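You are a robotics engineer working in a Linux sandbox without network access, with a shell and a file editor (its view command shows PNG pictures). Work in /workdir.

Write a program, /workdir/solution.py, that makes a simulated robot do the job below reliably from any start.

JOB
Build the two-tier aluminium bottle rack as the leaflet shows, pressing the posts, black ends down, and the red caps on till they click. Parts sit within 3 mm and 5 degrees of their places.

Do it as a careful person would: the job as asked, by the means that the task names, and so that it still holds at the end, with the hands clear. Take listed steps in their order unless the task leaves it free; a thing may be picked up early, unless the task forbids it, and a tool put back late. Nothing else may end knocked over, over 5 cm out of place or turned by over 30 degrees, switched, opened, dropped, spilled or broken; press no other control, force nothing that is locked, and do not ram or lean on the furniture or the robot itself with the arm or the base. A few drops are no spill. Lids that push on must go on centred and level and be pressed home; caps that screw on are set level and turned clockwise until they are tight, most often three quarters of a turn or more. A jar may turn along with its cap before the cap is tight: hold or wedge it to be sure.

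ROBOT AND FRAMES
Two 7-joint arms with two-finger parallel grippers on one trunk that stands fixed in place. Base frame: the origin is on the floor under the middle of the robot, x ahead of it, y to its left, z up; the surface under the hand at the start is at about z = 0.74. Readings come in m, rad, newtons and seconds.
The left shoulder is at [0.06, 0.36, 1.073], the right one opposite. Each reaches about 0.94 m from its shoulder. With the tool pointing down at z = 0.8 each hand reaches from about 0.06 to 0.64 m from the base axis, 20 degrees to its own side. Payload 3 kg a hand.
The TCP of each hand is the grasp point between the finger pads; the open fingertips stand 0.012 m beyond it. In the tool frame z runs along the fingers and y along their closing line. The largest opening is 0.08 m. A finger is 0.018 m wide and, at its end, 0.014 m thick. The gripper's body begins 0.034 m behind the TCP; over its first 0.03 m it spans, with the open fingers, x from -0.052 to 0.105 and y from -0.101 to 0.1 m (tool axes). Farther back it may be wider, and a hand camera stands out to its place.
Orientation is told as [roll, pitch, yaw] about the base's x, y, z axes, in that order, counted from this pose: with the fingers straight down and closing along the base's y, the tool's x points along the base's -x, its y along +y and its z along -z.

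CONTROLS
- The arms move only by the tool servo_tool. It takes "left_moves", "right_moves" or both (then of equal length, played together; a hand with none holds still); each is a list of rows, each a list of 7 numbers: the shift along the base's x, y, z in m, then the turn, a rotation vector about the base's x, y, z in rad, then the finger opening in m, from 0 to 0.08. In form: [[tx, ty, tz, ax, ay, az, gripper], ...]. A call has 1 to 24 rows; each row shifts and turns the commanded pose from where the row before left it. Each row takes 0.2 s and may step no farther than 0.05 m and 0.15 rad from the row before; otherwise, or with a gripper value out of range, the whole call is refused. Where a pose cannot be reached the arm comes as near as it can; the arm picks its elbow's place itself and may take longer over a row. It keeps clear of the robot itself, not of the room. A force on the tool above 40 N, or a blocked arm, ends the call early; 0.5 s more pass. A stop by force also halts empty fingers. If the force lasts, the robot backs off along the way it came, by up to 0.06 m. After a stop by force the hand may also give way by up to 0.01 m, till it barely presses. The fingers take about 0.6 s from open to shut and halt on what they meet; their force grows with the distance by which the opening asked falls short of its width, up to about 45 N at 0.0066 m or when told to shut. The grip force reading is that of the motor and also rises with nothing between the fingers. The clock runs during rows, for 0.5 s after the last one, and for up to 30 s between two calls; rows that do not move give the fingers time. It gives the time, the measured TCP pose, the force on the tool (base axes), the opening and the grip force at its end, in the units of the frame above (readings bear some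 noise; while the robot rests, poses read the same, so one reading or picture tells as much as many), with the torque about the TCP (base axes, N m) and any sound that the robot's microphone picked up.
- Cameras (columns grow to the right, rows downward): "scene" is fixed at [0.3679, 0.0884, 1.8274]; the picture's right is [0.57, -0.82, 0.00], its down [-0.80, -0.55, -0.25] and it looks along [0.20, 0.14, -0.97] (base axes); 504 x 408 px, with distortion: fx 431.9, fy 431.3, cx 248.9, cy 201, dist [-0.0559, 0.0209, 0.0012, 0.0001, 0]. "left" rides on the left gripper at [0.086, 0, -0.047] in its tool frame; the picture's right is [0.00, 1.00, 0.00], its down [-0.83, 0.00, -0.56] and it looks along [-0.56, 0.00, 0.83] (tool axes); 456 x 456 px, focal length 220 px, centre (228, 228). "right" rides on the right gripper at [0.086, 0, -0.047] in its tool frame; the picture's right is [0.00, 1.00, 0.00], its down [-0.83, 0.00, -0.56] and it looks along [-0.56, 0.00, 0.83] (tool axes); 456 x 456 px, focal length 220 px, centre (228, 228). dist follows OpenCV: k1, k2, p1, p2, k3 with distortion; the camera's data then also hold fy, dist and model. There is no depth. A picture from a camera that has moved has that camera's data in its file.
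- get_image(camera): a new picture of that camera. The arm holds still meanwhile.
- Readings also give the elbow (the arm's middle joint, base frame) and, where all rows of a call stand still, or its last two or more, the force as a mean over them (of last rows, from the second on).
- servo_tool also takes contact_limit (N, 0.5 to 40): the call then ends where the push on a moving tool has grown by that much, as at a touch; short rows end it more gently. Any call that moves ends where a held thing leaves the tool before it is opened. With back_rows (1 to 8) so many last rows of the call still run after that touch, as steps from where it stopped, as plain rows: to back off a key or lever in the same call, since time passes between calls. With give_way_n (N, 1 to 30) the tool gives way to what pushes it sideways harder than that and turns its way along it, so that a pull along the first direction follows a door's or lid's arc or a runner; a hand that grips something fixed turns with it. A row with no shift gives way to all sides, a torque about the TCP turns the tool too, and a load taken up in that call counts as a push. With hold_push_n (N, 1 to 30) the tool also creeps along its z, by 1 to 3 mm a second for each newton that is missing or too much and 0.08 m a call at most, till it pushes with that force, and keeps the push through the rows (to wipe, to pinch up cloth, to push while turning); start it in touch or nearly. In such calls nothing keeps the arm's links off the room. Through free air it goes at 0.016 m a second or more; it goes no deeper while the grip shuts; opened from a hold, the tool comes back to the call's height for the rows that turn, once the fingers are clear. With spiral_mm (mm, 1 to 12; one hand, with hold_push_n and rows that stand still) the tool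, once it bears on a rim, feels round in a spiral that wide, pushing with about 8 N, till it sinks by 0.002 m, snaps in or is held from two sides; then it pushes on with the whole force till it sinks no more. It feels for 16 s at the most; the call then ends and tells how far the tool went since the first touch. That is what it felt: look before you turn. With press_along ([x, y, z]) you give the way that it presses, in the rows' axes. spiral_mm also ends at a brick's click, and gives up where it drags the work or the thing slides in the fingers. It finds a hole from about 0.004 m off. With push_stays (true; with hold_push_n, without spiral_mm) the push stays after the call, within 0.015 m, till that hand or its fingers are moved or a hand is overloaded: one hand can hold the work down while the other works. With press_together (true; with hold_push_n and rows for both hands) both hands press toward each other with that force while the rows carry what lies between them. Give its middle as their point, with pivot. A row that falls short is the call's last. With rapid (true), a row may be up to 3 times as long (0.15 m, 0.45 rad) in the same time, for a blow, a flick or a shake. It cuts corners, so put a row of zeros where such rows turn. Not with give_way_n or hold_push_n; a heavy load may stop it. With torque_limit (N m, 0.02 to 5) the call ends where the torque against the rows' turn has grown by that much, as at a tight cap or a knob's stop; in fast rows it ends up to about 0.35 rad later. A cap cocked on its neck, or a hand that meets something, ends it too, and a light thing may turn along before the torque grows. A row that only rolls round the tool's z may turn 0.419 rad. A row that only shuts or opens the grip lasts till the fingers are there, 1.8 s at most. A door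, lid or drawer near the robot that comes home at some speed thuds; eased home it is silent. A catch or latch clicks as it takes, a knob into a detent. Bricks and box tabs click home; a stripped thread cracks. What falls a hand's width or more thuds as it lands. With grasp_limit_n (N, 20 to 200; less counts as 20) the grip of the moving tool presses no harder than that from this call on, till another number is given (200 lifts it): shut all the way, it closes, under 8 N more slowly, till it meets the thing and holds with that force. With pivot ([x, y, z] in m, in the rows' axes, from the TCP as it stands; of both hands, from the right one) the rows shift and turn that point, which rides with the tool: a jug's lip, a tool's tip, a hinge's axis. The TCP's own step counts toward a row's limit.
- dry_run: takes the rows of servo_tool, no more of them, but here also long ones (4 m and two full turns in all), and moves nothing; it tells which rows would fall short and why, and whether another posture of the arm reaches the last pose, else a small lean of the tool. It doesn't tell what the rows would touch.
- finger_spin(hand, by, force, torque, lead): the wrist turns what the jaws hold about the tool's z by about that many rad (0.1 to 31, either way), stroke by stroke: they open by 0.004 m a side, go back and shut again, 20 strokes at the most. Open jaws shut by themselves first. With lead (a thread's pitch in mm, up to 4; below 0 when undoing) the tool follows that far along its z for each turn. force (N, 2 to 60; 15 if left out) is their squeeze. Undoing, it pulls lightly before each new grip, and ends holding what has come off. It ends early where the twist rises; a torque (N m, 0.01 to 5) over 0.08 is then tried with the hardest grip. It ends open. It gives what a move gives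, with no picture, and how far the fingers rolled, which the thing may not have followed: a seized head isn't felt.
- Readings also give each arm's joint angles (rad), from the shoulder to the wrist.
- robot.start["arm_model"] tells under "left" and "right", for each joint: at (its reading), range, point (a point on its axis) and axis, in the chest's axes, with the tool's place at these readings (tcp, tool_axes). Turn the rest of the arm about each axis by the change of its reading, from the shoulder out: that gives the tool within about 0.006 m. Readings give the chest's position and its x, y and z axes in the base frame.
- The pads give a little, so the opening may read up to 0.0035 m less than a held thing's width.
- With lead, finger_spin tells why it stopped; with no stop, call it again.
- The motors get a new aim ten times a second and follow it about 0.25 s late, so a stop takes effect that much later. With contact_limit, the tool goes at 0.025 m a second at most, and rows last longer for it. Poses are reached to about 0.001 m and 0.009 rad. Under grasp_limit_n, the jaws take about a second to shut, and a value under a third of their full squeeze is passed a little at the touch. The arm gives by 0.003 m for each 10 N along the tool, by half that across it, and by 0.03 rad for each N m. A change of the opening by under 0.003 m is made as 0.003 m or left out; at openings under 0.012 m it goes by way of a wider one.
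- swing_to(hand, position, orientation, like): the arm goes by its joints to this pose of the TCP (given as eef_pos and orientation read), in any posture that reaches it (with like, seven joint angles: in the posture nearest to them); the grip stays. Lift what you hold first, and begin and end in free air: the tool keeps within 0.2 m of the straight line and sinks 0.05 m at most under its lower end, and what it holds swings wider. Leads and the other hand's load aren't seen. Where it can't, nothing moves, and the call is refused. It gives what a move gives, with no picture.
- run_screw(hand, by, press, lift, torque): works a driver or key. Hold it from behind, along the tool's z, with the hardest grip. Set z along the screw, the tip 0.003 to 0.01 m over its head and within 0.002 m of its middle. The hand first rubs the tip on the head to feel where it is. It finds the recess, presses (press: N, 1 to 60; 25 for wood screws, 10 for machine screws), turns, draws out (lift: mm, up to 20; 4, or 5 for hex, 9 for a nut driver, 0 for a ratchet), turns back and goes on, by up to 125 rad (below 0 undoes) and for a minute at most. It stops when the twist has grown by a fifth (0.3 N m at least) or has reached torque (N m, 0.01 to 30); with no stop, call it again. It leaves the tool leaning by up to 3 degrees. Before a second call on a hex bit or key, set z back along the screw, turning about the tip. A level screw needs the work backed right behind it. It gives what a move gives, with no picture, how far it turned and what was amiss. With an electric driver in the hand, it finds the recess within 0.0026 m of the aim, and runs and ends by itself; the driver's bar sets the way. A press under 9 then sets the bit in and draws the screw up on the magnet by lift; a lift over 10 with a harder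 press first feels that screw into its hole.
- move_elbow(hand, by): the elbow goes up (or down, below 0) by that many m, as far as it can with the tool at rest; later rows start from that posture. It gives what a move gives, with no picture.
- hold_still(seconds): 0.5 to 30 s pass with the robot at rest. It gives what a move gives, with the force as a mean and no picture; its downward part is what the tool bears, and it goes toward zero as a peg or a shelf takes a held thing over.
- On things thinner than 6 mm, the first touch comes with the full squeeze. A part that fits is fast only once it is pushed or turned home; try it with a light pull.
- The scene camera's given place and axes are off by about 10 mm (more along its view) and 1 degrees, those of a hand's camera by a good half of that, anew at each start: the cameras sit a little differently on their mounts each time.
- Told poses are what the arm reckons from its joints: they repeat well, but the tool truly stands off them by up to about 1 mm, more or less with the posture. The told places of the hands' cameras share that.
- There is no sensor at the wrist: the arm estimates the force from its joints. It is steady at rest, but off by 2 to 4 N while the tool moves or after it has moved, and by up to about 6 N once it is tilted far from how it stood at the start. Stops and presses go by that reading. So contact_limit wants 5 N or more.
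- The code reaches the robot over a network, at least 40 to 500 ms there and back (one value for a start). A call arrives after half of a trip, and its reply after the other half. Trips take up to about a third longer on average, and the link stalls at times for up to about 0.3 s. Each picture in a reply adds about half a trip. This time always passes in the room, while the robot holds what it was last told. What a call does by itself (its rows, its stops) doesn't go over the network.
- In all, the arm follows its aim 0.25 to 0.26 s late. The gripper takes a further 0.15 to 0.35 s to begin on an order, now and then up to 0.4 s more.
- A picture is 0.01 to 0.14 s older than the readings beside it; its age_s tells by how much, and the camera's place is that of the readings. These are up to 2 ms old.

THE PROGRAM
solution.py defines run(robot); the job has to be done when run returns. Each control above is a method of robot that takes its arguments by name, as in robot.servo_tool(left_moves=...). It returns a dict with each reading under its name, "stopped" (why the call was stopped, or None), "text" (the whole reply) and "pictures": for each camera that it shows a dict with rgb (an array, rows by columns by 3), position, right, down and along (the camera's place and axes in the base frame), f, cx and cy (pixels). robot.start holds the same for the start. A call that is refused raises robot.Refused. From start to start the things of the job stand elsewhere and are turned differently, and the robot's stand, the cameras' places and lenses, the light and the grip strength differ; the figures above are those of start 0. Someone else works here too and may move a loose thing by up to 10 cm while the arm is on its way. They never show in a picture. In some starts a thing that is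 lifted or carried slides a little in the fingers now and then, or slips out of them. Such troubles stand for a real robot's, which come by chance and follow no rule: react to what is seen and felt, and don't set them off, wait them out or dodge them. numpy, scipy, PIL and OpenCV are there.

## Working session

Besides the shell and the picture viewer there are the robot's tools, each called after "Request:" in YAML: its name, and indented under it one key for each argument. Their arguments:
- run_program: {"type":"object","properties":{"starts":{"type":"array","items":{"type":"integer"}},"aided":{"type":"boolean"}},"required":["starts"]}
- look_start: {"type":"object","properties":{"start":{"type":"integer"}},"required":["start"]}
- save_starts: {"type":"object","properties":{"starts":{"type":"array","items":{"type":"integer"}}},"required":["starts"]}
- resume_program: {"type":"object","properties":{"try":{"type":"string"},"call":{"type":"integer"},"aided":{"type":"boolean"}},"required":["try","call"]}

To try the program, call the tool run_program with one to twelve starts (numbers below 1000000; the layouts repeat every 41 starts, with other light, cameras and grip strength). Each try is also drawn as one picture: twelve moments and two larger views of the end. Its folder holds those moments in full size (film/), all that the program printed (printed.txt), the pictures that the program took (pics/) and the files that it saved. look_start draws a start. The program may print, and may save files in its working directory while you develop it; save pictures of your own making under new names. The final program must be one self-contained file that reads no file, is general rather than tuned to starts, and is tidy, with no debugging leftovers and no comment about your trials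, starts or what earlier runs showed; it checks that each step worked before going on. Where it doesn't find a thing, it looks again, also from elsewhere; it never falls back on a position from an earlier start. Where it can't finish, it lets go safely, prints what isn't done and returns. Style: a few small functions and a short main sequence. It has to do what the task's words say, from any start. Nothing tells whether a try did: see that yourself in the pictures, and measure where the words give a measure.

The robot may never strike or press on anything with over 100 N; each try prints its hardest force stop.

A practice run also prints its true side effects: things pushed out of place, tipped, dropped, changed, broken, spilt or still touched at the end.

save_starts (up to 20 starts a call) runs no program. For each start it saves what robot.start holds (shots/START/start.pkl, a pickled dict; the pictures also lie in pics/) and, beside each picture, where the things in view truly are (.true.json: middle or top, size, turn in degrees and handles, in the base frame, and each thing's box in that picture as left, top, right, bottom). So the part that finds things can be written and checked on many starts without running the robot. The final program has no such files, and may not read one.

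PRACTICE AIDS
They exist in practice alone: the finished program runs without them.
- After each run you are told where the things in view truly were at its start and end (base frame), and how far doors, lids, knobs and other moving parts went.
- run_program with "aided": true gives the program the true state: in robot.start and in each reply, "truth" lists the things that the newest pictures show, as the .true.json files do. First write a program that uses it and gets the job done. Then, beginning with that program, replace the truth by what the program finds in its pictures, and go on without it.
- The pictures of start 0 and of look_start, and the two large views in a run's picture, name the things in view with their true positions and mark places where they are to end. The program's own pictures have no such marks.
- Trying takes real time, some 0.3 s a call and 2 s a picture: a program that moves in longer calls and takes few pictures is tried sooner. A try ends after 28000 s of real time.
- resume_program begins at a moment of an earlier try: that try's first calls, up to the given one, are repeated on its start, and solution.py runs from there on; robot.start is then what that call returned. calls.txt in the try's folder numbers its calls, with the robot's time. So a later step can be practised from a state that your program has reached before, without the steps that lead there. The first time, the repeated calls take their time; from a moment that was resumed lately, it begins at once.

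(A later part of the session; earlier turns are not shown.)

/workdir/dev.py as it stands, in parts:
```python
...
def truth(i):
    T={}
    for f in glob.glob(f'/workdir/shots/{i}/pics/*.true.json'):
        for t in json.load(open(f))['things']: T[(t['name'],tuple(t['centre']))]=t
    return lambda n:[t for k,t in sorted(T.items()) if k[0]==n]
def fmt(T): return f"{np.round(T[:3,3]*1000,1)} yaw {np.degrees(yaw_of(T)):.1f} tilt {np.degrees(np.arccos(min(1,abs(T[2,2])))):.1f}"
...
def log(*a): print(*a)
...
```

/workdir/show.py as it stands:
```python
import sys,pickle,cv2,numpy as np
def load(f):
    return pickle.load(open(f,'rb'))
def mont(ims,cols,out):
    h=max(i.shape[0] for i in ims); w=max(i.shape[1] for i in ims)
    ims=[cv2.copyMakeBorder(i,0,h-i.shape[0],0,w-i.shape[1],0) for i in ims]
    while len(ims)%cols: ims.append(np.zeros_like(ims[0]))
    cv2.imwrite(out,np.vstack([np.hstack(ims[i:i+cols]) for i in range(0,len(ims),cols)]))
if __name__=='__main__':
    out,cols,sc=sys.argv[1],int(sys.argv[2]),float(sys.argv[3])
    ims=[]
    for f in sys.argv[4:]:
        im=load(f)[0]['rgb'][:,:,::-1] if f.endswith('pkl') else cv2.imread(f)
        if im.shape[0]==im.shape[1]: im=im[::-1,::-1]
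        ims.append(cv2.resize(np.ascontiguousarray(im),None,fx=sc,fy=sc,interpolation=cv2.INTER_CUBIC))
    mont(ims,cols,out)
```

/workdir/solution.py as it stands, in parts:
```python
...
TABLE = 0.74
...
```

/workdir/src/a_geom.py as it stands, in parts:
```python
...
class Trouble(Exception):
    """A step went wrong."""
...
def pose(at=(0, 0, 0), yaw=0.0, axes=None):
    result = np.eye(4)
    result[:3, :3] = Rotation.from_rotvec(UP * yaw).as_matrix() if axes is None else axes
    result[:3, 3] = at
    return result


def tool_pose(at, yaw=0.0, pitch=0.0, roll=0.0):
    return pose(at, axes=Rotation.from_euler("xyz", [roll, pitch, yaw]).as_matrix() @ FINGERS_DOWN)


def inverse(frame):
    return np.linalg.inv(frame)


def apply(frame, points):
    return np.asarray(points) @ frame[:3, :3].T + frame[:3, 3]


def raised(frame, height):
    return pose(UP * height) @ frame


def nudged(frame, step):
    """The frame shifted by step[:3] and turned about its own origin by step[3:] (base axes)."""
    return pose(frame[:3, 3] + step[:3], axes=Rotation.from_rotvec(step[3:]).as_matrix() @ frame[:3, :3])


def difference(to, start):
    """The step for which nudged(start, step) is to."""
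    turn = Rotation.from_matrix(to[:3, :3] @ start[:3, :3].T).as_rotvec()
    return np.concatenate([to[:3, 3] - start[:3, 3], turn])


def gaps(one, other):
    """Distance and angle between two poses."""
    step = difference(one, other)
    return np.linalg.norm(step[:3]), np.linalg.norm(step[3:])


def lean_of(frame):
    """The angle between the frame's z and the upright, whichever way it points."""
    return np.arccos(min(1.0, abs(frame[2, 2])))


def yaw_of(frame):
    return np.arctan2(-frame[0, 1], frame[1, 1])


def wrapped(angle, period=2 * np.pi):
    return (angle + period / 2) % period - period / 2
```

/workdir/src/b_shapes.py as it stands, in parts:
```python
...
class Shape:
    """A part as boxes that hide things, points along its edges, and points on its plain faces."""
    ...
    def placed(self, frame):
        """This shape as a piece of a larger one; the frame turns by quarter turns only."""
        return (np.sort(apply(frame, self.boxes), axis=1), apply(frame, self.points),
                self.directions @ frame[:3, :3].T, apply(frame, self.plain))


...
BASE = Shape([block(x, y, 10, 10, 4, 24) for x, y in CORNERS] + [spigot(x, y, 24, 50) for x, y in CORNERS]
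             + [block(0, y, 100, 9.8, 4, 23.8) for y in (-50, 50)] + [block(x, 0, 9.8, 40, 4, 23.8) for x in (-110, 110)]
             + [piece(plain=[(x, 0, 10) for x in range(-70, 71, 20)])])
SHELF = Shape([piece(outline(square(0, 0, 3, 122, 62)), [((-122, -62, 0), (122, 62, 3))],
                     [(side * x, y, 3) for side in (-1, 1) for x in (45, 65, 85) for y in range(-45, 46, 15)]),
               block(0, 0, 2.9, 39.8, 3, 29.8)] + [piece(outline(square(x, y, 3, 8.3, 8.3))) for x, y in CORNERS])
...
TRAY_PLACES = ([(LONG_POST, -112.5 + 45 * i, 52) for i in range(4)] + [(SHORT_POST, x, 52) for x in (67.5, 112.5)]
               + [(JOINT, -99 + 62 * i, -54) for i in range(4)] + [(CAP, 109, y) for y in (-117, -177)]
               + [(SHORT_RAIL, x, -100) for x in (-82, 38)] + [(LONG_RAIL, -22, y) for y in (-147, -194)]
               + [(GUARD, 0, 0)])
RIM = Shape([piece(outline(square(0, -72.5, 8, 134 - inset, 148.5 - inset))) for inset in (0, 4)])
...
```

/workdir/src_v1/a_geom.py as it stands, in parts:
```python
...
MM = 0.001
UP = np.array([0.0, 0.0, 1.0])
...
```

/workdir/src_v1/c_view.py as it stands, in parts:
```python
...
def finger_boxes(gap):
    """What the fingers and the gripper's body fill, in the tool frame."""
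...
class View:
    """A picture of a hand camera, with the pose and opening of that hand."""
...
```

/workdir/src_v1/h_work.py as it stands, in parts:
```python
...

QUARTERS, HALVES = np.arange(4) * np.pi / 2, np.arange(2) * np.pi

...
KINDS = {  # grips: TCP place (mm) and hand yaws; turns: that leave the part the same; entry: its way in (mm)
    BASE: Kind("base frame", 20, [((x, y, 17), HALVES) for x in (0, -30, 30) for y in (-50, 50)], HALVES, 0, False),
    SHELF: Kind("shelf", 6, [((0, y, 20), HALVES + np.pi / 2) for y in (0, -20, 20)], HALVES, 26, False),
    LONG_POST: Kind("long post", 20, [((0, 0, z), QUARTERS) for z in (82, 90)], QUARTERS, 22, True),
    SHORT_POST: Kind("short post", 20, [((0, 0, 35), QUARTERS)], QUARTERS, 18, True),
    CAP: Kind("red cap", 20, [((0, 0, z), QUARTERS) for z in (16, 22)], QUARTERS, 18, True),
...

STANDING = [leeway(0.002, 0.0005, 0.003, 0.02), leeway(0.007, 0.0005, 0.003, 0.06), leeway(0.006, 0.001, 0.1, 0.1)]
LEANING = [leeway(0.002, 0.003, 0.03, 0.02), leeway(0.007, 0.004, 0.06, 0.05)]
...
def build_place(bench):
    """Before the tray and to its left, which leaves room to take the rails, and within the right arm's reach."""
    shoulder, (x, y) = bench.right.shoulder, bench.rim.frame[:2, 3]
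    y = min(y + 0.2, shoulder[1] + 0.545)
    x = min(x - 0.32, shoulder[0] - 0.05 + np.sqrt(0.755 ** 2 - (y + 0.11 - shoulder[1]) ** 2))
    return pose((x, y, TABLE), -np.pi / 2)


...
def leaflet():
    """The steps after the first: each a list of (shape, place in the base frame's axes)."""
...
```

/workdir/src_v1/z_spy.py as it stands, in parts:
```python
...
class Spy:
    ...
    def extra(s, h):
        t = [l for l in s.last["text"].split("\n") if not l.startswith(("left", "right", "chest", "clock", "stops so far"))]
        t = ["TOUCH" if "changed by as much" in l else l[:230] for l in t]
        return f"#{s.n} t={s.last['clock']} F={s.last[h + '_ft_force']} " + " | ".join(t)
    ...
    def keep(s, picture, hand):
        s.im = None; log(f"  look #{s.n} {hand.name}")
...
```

View /workdir/m.jpg

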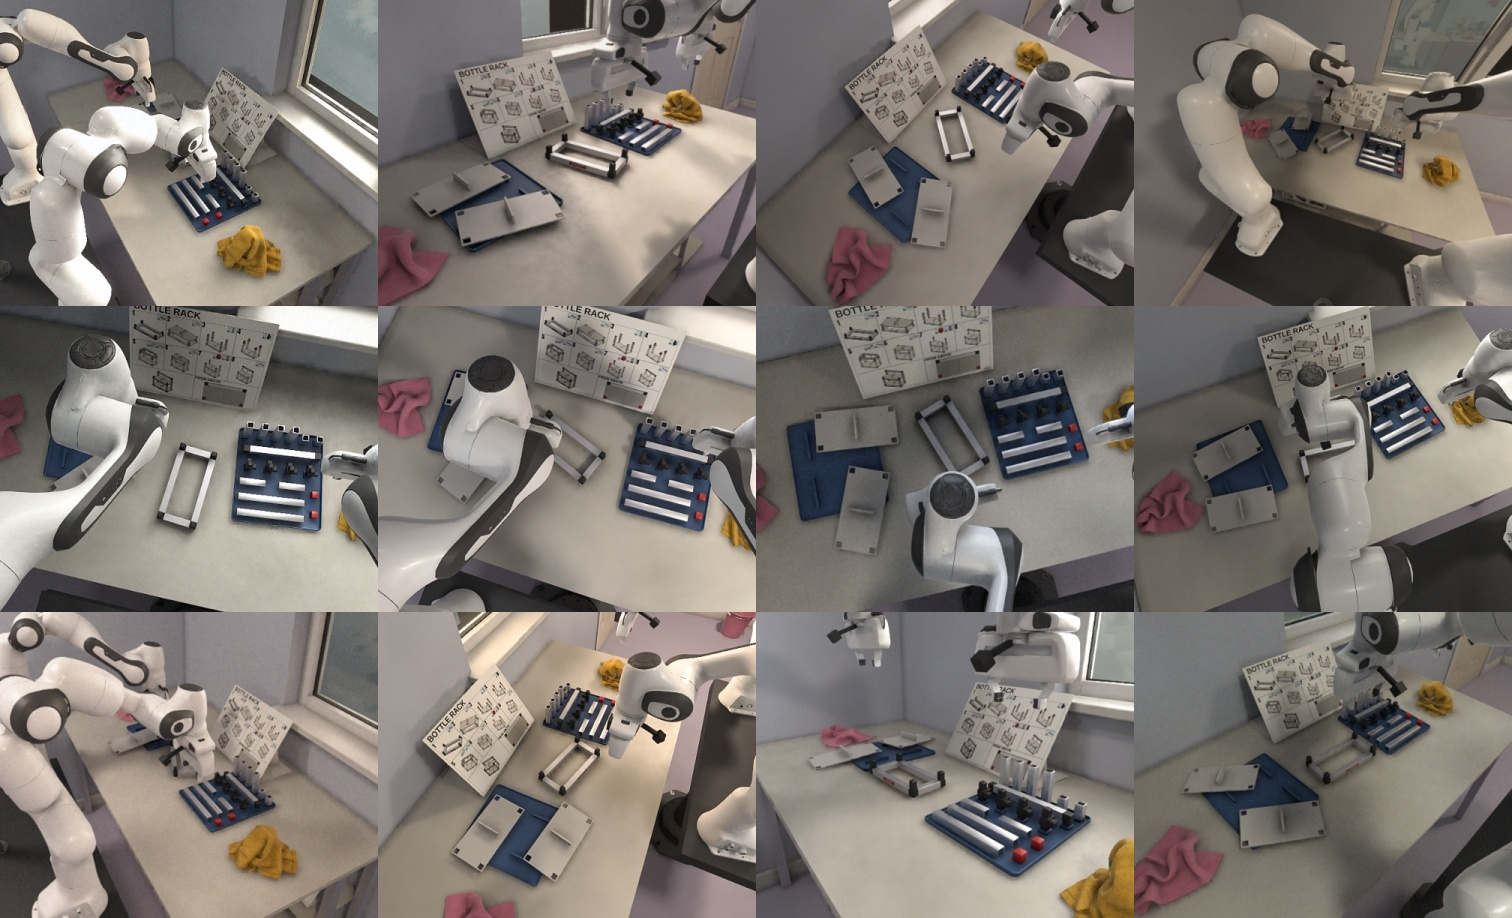

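```bash
cd /workdir && cat > src/e_hand.py <<'E'

# ---------------------------------------------------------------- a hand

CAMERA_PLACE, CAMERA_AXIS = np.array([0.086, 0, -0.047]), np.array([-0.56, 0, 0.83])
HAND_BULK = MM * np.array([[[-33, -101, -110], [33, 101, -34]], [[-52, -101, -110], [-33, 101, -44]],
                           [[33, -25, -110], [90, 25, -42]], [[90, -25, -110], [105, 25, -52]],
                           [[-50, -50, -260], [50, 50, -110]]])


def hand_boxes(opening):
    return np.concatenate([finger_boxes(opening)[1:], HAND_BULK])


def box_corners(boxes):
    return np.array([corner for low, high in boxes for corner in itertools.product(*zip(low, high))])


def looking_at(point, distance, yaw, pitch):
    """The tool pose from which the camera sees the point in the middle of its picture."""
    tool = tool_pose((0, 0, 0), yaw, pitch)
    tool[:3, 3] = point - apply(tool, CAMERA_PLACE + distance * CAMERA_AXIS)
    return tool


class Hand:
    """One arm: its moves, its fingers and its camera."""

    def __init__(self, robot, name):
        self.robot, self.name = robot, name
        self.side = 1 if name == "left" else -1
        self.shoulder = np.array(robot.start["chest position"]) + robot.start["arm_model"][name]["point"][0]
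        self.mount = np.eye(4)
        self.part = self.in_hand = None
        self.sounds = ""
        self.read(robot.start)
        self.aim, self.opening = self.tool, min(self.gap, 0.08)

    def read(self, reply):
        roll, pitch, yaw = reply[self.name + "_orientation"]
        self.tool = tool_pose(reply[self.name + "_eef_pos"], yaw, pitch, roll)
        self.gap, self.joints = reply[self.name + "_finger_gap"], reply[self.name + "_joint angles"]
        self.force, self.stopped = np.array(reply[self.name + "_ft_force"]), reply["stopped"]
        self.sounds += reply.get("heard") or ""

    def holds(self):
        return self.part is not None and self.gap > 0.6 * KINDS[self.part.shape].width * MM

    def bearing(self, tool):
        out = tool[:3, 3] - self.shoulder
        return np.arctan2(out[1], out[0])

    def wrist_turn(self, tool):
        """How far the wrist is turned from the middle of its range, and the yaw of that middle."""
        middle = self.bearing(tool) - self.side * np.pi / 4
        return wrapped(yaw_of(tool) - middle), middle

    def wrist(self, tool):
        """Where the forearm ends."""
        out = tool[:3, 3] - 0.207 * tool[:3, 2] - self.shoulder
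        across = out - tool[:3, 2] * (out @ tool[:3, 2])
        return self.shoulder + out - 0.088 * across / np.linalg.norm(across)

    def reaches(self, tool):
        return 0.27 < np.linalg.norm(self.wrist(tool) - self.shoulder) < 0.706 and abs(self.wrist_turn(tool)[0]) < 2.55

    def between(self, start, goal, step, turn_step=0.125):
        """Poses along a straight line; the wrist turns the way that its range allows."""
        yaws = [sum(self.wrist_turn(frame)) for frame in (start, goal)]
        leans = [pose(yaw=-yaw) @ pose(axes=frame[:3, :3]) for yaw, frame in zip(yaws, (start, goal))]
        lean, shift = difference(leans[1], leans[0]), goal[:3, 3] - start[:3, 3]
        turn = np.hypot(yaws[1] - yaws[0], np.linalg.norm(lean))
        count = int(max(1, np.ceil(np.linalg.norm(shift) / step), np.ceil(turn / turn_step)))
        return [pose(start[:3, 3] + t * shift, (1 - t) * yaws[0] + t * yaws[1]) @ nudged(leans[0], t * lean)
                for t in np.arange(1, count + 1) / count]

    def rows(self, track):
        return [[*map(float, difference(b, a)), float(self.opening)] for a, b in zip(track, track[1:])]

    def can_follow(self, *goals):
        """Asks the robot whether the arm would get through these poses."""
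        track = [self.aim]
        for goal in goals:
            track += self.between(track[-1], goal, 1.0, 1.5)
        try:
            return "fall short" not in self.robot.dry_run(**{self.name + "_moves": self.rows(track)})["text"]
        except self.robot.Refused:
            return True

    def move(self, *goals, step=0.04, rest=0, **options):
        """Goes through the goals; tells whether it got to the last without a stop."""
        track = [self.aim]
        for goal in goals:
            track += self.between(track[-1], goal, step)
        track += [track[-1]] * rest
        for first in range(0, len(track) - 1, 24):
            part = track[first:first + 25]
            self.read(self.robot.servo_tool(**{self.name + "_moves": self.rows(part)}, **options))
            distance, angle = gaps(self.tool, part[-1])
            log(f"  move {self.name} {fmt(self.tool)} err {np.round(difference(self.tool, part[-1]) * 1000, 1)} gap {self.gap}", options or "", self.robot.extra(self.name))  #dev
            arrived = not self.stopped and distance < 0.004 and angle < 0.04
            self.aim = nudged(part[-1], 0.25 * difference(self.tool, part[-1])) if arrived else self.tool
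            if self.part and not self.holds():
                raise Trouble(f"the {KINDS[self.part.shape].name} left the fingers")
            if not arrived:
                return False
        return True

    def go(self, *goals, step=0.04):
        """A move through free air, which has to arrive."""
        if not self.move(*goals, step=step) and (self.stopped or not self.move(goals[-1], step=step)):
            raise Trouble(f"the {self.name} hand did not get where it should")

    def grip(self, opening):
        self.opening = float(np.clip(opening, 0, 0.08))
        self.move(self.aim, rest=1)

    def unwind(self):
        """Brings the arm back to its plain posture, elbow up, about the tool where it is."""
        like = [float(self.bearing(self.tool)), 0.3, 0.0, 2.0, 0.0, 0.9, float(self.bearing(self.tool))]
        try:
            self.read(self.robot.swing_to(hand=self.name, position=self.tool[:3, 3].tolist(),
                                          orientation=[0.0, 0.0, float(yaw_of(self.tool))], like=like))
            self.aim = self.tool
            log("  unwind", self.name, self.joints)  #dev
        except self.robot.Refused:
            log("  unwind refused")  #dev
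            pass

    def look(self):
        picture = self.robot.get_image(camera=self.name)["pictures"][self.name]
        self.robot.keep(picture, self)  #dev
        return View(picture, self.tool, self.gap, self.mount)

E
cat > src/f_bench.py <<'E'

# ---------------------------------------------------------------- what stands on the table

class Part:
    def __init__(self, shape, frame):
        self.shape, self.frame = shape, frame

    def points(self):
        return apply(self.frame, self.shape.points)

    def middle(self):
        return apply(self.frame, self.shape.middle)


class Bench:
    """The hands, the loose parts, the missing ones, and the rack as far as it is built."""

    def __init__(self, robot):
        self.robot = robot
        self.left, self.right = self.hands = Hand(robot, "left"), Hand(robot, "right")
        self.loose, self.missing, self.built = [], [], []
        self.rack = self.tray = None

    def add_to_rack(self, shape, place):
        self.built.append((shape, place))
        self.rack.shape = Shape([shape.placed(place) for shape, place in self.built])

    def resting(self, without=None):
        return [part for part in self.loose + [self.rack, self.tray] if part and part is not without]

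    def things(self, without=None):
        """The (shape, pose) of everything known, held parts too."""
        held = [(hand.part.shape, hand.tool @ hand.in_hand) for hand in self.hands if hand.part not in (None, without)]
        return [(part.shape, part.frame) for part in self.resting(without)] + held

    def obstacles(self, without=None):
        return np.concatenate([np.zeros((0, 3))] + [part.points() for part in self.resting(without)])


def touches(boxes, points, margin):
    """Whether one of the points comes within the margin of one of the boxes."""
    points = points[((points > boxes[:, 0].min(0) - margin) & (points < boxes[:, 1].max(0) + margin)).all(1), None]
    return ((points > boxes[:, 0] - margin) & (points < boxes[:, 1] + margin)).all(2).any()


def has_room(hand, tool, opening, obstacles, floor):
    """Whether the hand can come straight down to this pose."""
    boxes = hand_boxes(opening)
    if apply(tool, box_corners(boxes))[:, 2].min() < floor + 3 * MM:
        return False
    if np.linalg.norm(obstacles - hand.wrist(tool), axis=1).min(initial=1) < 0.07:
        return False
    return not any(touches(boxes, apply(inverse(raised(tool, lift)), obstacles), 2 * MM)
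                   for lift in np.arange(0, 0.2, 0.025))


def route(bench, hand, start, goal, carried):
    """Poses that lead up from the start and across to the goal, above everything near the way."""
    bulk = np.vstack([box_corners(hand_boxes(hand.opening)), *carried])
    hang = max(-(bulk @ frame[2, :3]).min() for frame in [start] + hand.between(start, goal, 1.0, 0.3))
    way = [frame.copy() for frame in (start, start, goal, goal)]
    if gaps(start, goal)[0] > 0.2:
        for frame in way[1:3]:
            frame[0, 3] = min(frame[0, 3], 0.7)
    line = np.concatenate([np.linspace(a[:2, 3], b[:2, 3], 12) for a, b in zip(way, way[1:])])
    obstacles = bench.obstacles()
    near = np.linalg.norm(obstacles[:, None, :2] - line, axis=2).min(1) < 0.07 + np.linalg.norm(bulk[:, :2], axis=1).max()
    height = max(obstacles[near, 2].max(initial=0), TABLE + 0.04) + hang + 0.02
    for frame in way:
        frame[2, 3] = max(frame[2, 3], height)
    return way


def travel(bench, hand, goal):
    """Up, across and down to the goal."""
    carried = [apply(hand.in_hand, box_corners(hand.part.shape.boxes))] if hand.part else []
    way = route(bench, hand, hand.aim, goal, carried)
    for leg in (way[:1], way[1:], [goal]):
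        leg = [frame for frame, before in zip(leg, [hand.aim] + leg) if max(gaps(frame, before)) > 2e-3]
        if leg:
            hand.go(*leg)


def park(bench, hand):
    """Takes the hand out of the way, and its arm back to the plain posture."""
    goal = tool_pose((0.52, hand.side * 0.5, TABLE + 0.32))
    if gaps(goal, hand.tool)[0] > 0.02:
        travel(bench, hand, goal)
    if abs(hand.joints[2]) > 0.6:
        hand.unwind()


def take_turn(bench, hand):
    park(bench, bench.right if hand is bench.left else bench.left)
    if abs(hand.joints[2]) > 0.9:
        park(bench, hand)

E
cat > src/h_plan.py <<'E'

# ---------------------------------------------------------------- choosing a grasp

Plan = namedtuple("Plan", "cost hand grasp turn opening")


def grasps(part):
    """Tool poses in the part's frame that come from above as it now lies, each with a cost."""
    upright = part.frame[2, :3]
    for rank, (at, closing) in enumerate(KINDS[part.shape].grips):
        if abs(upright @ closing) > 0.75:
            continue
        sides = [side * axis for axis in (X, Y, Z) for side in (1, -1) if not axis @ closing]
        top = max(sides, key=lambda side: side @ upright)
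        for across, pitch in itertools.product((closing, -closing), np.arange(-8, 13) / 10):
            axes = np.array([np.cross(top, across), across, -top]).T @ Rotation.from_rotvec(Y * pitch).as_matrix()
            for lift in (0, 5.5, 8.5, 12):
                yield 0.1 * rank + 0.05 * lift, pose((np.array(at) + lift * top) * MM, axes=axes)


def grasp_plans(bench, part, goal, turns):
    """The grasps with reach and room at the part and at its goal (turned about its middle), the plainest first."""
    plans, obstacles = [], bench.obstacles(without=part)
    for (cost, grasp), turn in itertools.product(grasps(part), turns):
        ends = part.frame @ grasp, turned(goal, part.shape, turn) @ grasp
        if max(tool[2, 2] for tool in ends) < -0.3:
            cost += 10 * max(lean_of(tool) for tool in ends) + sum(0.3 * abs(yaw_of(tool)) for tool in ends)
            plans += [Plan(cost + 1.5 * (hand.side > 0) + sum(0.2 * abs(hand.wrist_turn(tool)[0]) for tool in ends),
                           hand, grasp, turn, 0) for hand in bench.hands]
    for plan in sorted(plans, key=lambda plan: plan.cost):
        frames = part.frame, turned(goal, part.shape, plan.turn)
        if not all(plan.hand.reaches(raised(frame @ plan.grasp, lift)) for frame in frames for lift in (0, 0.06)):
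            continue
        if touches(HAND_BULK, apply(inverse(plan.grasp), part.shape.points), 3 * MM):
            continue
        for opening in (KINDS[part.shape].width + np.array([14, 9])) * MM:
            if all(has_room(plan.hand, frame @ plan.grasp, opening, obstacles, apply(frame, part.shape.points)[:, 2].min())
                   for frame in frames):
                yield plan._replace(opening=opening)
                break


def turned(frame, shape, turn):
    """The frame turned about the upright: through its origin if it stands upright, else through the shape's middle."""
    pivot = frame[:3, 3] if frame[2, 2] > 0.99 else apply(frame, shape.middle)
    return pose(pivot, turn) @ pose(-pivot) @ frame

E
cp src/h_work.py src/i_work.py; rm src/h_work.py
python3 - <<'E'
s=open('/workdir/src/i_work.py').read()
a=s.index('QUARTERS, HALVES'); b=s.index('STANDING = ')
s=s[:a]+s[b:]
s=s.replace('bench.rim','bench.tray')
open('/workdir/src/i_work.py','w').write(s)
E
cat > plan_all.py <<'E'
from dev import *
import sys
class R: pass
def mk(i):
    r=R(); r.start=pickle.load(open(f'shots/{i}/start.pkl','rb')); b=Bench(r); t=truth(i)
    g=t('back guard rail')
    if not g: return None
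    g=g[0]; yaw=np.radians(g['yaw']); yaw=wrapped(yaw+np.pi/2,np.pi)-np.pi/2
    tray=pose((*g['centre'][:2],TABLE+0.004),yaw); b.tray=Part(RIM,tray)
    b.loose=[Part(s,tray@pose((x*MM,y*MM,0))) for s,x,y in TRAY_PLACES]
    for n,s in (('rack shelf',SHELF),('rack base frame',BASE)):
        for x in t(n):
            b.loose.append(Part(s,pose(np.array(x['centre'])-UP*x['size'][2]/2,np.radians(x['yaw']))))
    return b
if __name__=='__main__':
  for i in (map(int,sys.argv[1:]) if sys.argv[1:] else range(40)):
    b=mk(i)
    if not b: print(i,'no guard'); continue
    t0=time.time(); out=[]
    goal=build_place(b)
    base=[p for p in b.loose if p.shape is BASE]
    def show(p,pl,goal):
        if pl is None: out.append(f'NO {KINDS[p.shape].name} {np.round(p.frame[:2,3],2)} {np.degrees(yaw_of(p.frame)):.0f};'); return
        l=lean_of(goal@pl.grasp)
        if l>0.25 : out.append(f'{KINDS[p.shape].name[:7]} {pl.hand.name[0]} {l:.1f} {np.round(pl.grasp[:3,3]*1000).astype(int)};')
    if base:
        show(base[0],next(grasp_plans(b,base[0],goal,HALVES),None),goal); b.loose.remove(base[0])
    b.rack=Part(BASE,goal); b.add_to_rack(BASE,np.eye(4))
    for step in leaflet():
        for shape, place in sorted(step, key=lambda item: (KINDS[item[0]].name, -(b.rack.frame @ item[1])[0, 3])):
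            ps=sorted((p for p in b.loose if p.shape is shape),key=lambda p:p.frame[0,3])
            if ps:
                for p in ps:
                    pl=next(grasp_plans(b,p,goal@place,KINDS[shape].turns),None)
                    if pl: break
                show(p,pl,goal@place); b.loose.remove(p)
            b.add_to_rack(shape,place)
    print(i,f'{time.time()-t0:.0f}s',' '.join(out),flush=True)
E
(python3 plan_all.py $(seq 0 19) > p1.txt & python3 plan_all.py $(seq 20 39) > p2.txt; wait); cat p1.txt p2.txt | sed 's/  */ /g' | cut -c1-220
```

```text
0 2s 
1 2s long po r 0.3 [ 0 0 82];
2 2s long po l 0.6 [ 0 0 90];
3 2s long po r 0.3 [ 0 0 82];
4 2s long po r 0.6 [ 0 0 88];
5 3s long po r 0.3 [ 0 0 82];
6 2s 
7 2s 
8 2s long po r 0.8 [ 0 0 90]; long po l 0.3 [ 0 0 82];
9 2s 
10 2s long po r 0.3 [ 0 0 82];
11 2s 
12 2s long po l 0.3 [ 0 0 82];
13 2s 
14 2s 
15 3s long po r 0.3 [ 0 0 82];
16 2s 
17 2s 
18 2s 
19 2s 
20 2s long po l 0.7 [ 0 0 88];
21 2s 
22 2s long po r 0.4 [ 0 0 82];
23 2s 
24 2s 
25 2s long po l 0.5 [ 0 0 82];
26 2s 
27 2s 
28 2s 
29 2s long po r 0.3 [ 0 0 90]; short p r 0.3 [ 0 0 40];
30 7s NO long post [ 0.83 -0.05] -90; long po r 0.4 [ 0 0 82];
31 2s NO shelf [0.86 0.63] -161;
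32 2s 
33 2s 
34 2s 
35 2s 
36 2s 
37 2s NO shelf [0.83 0.57] -168;
38 3s long po r 0.4 [ 0 0 82];
39 2s 
```

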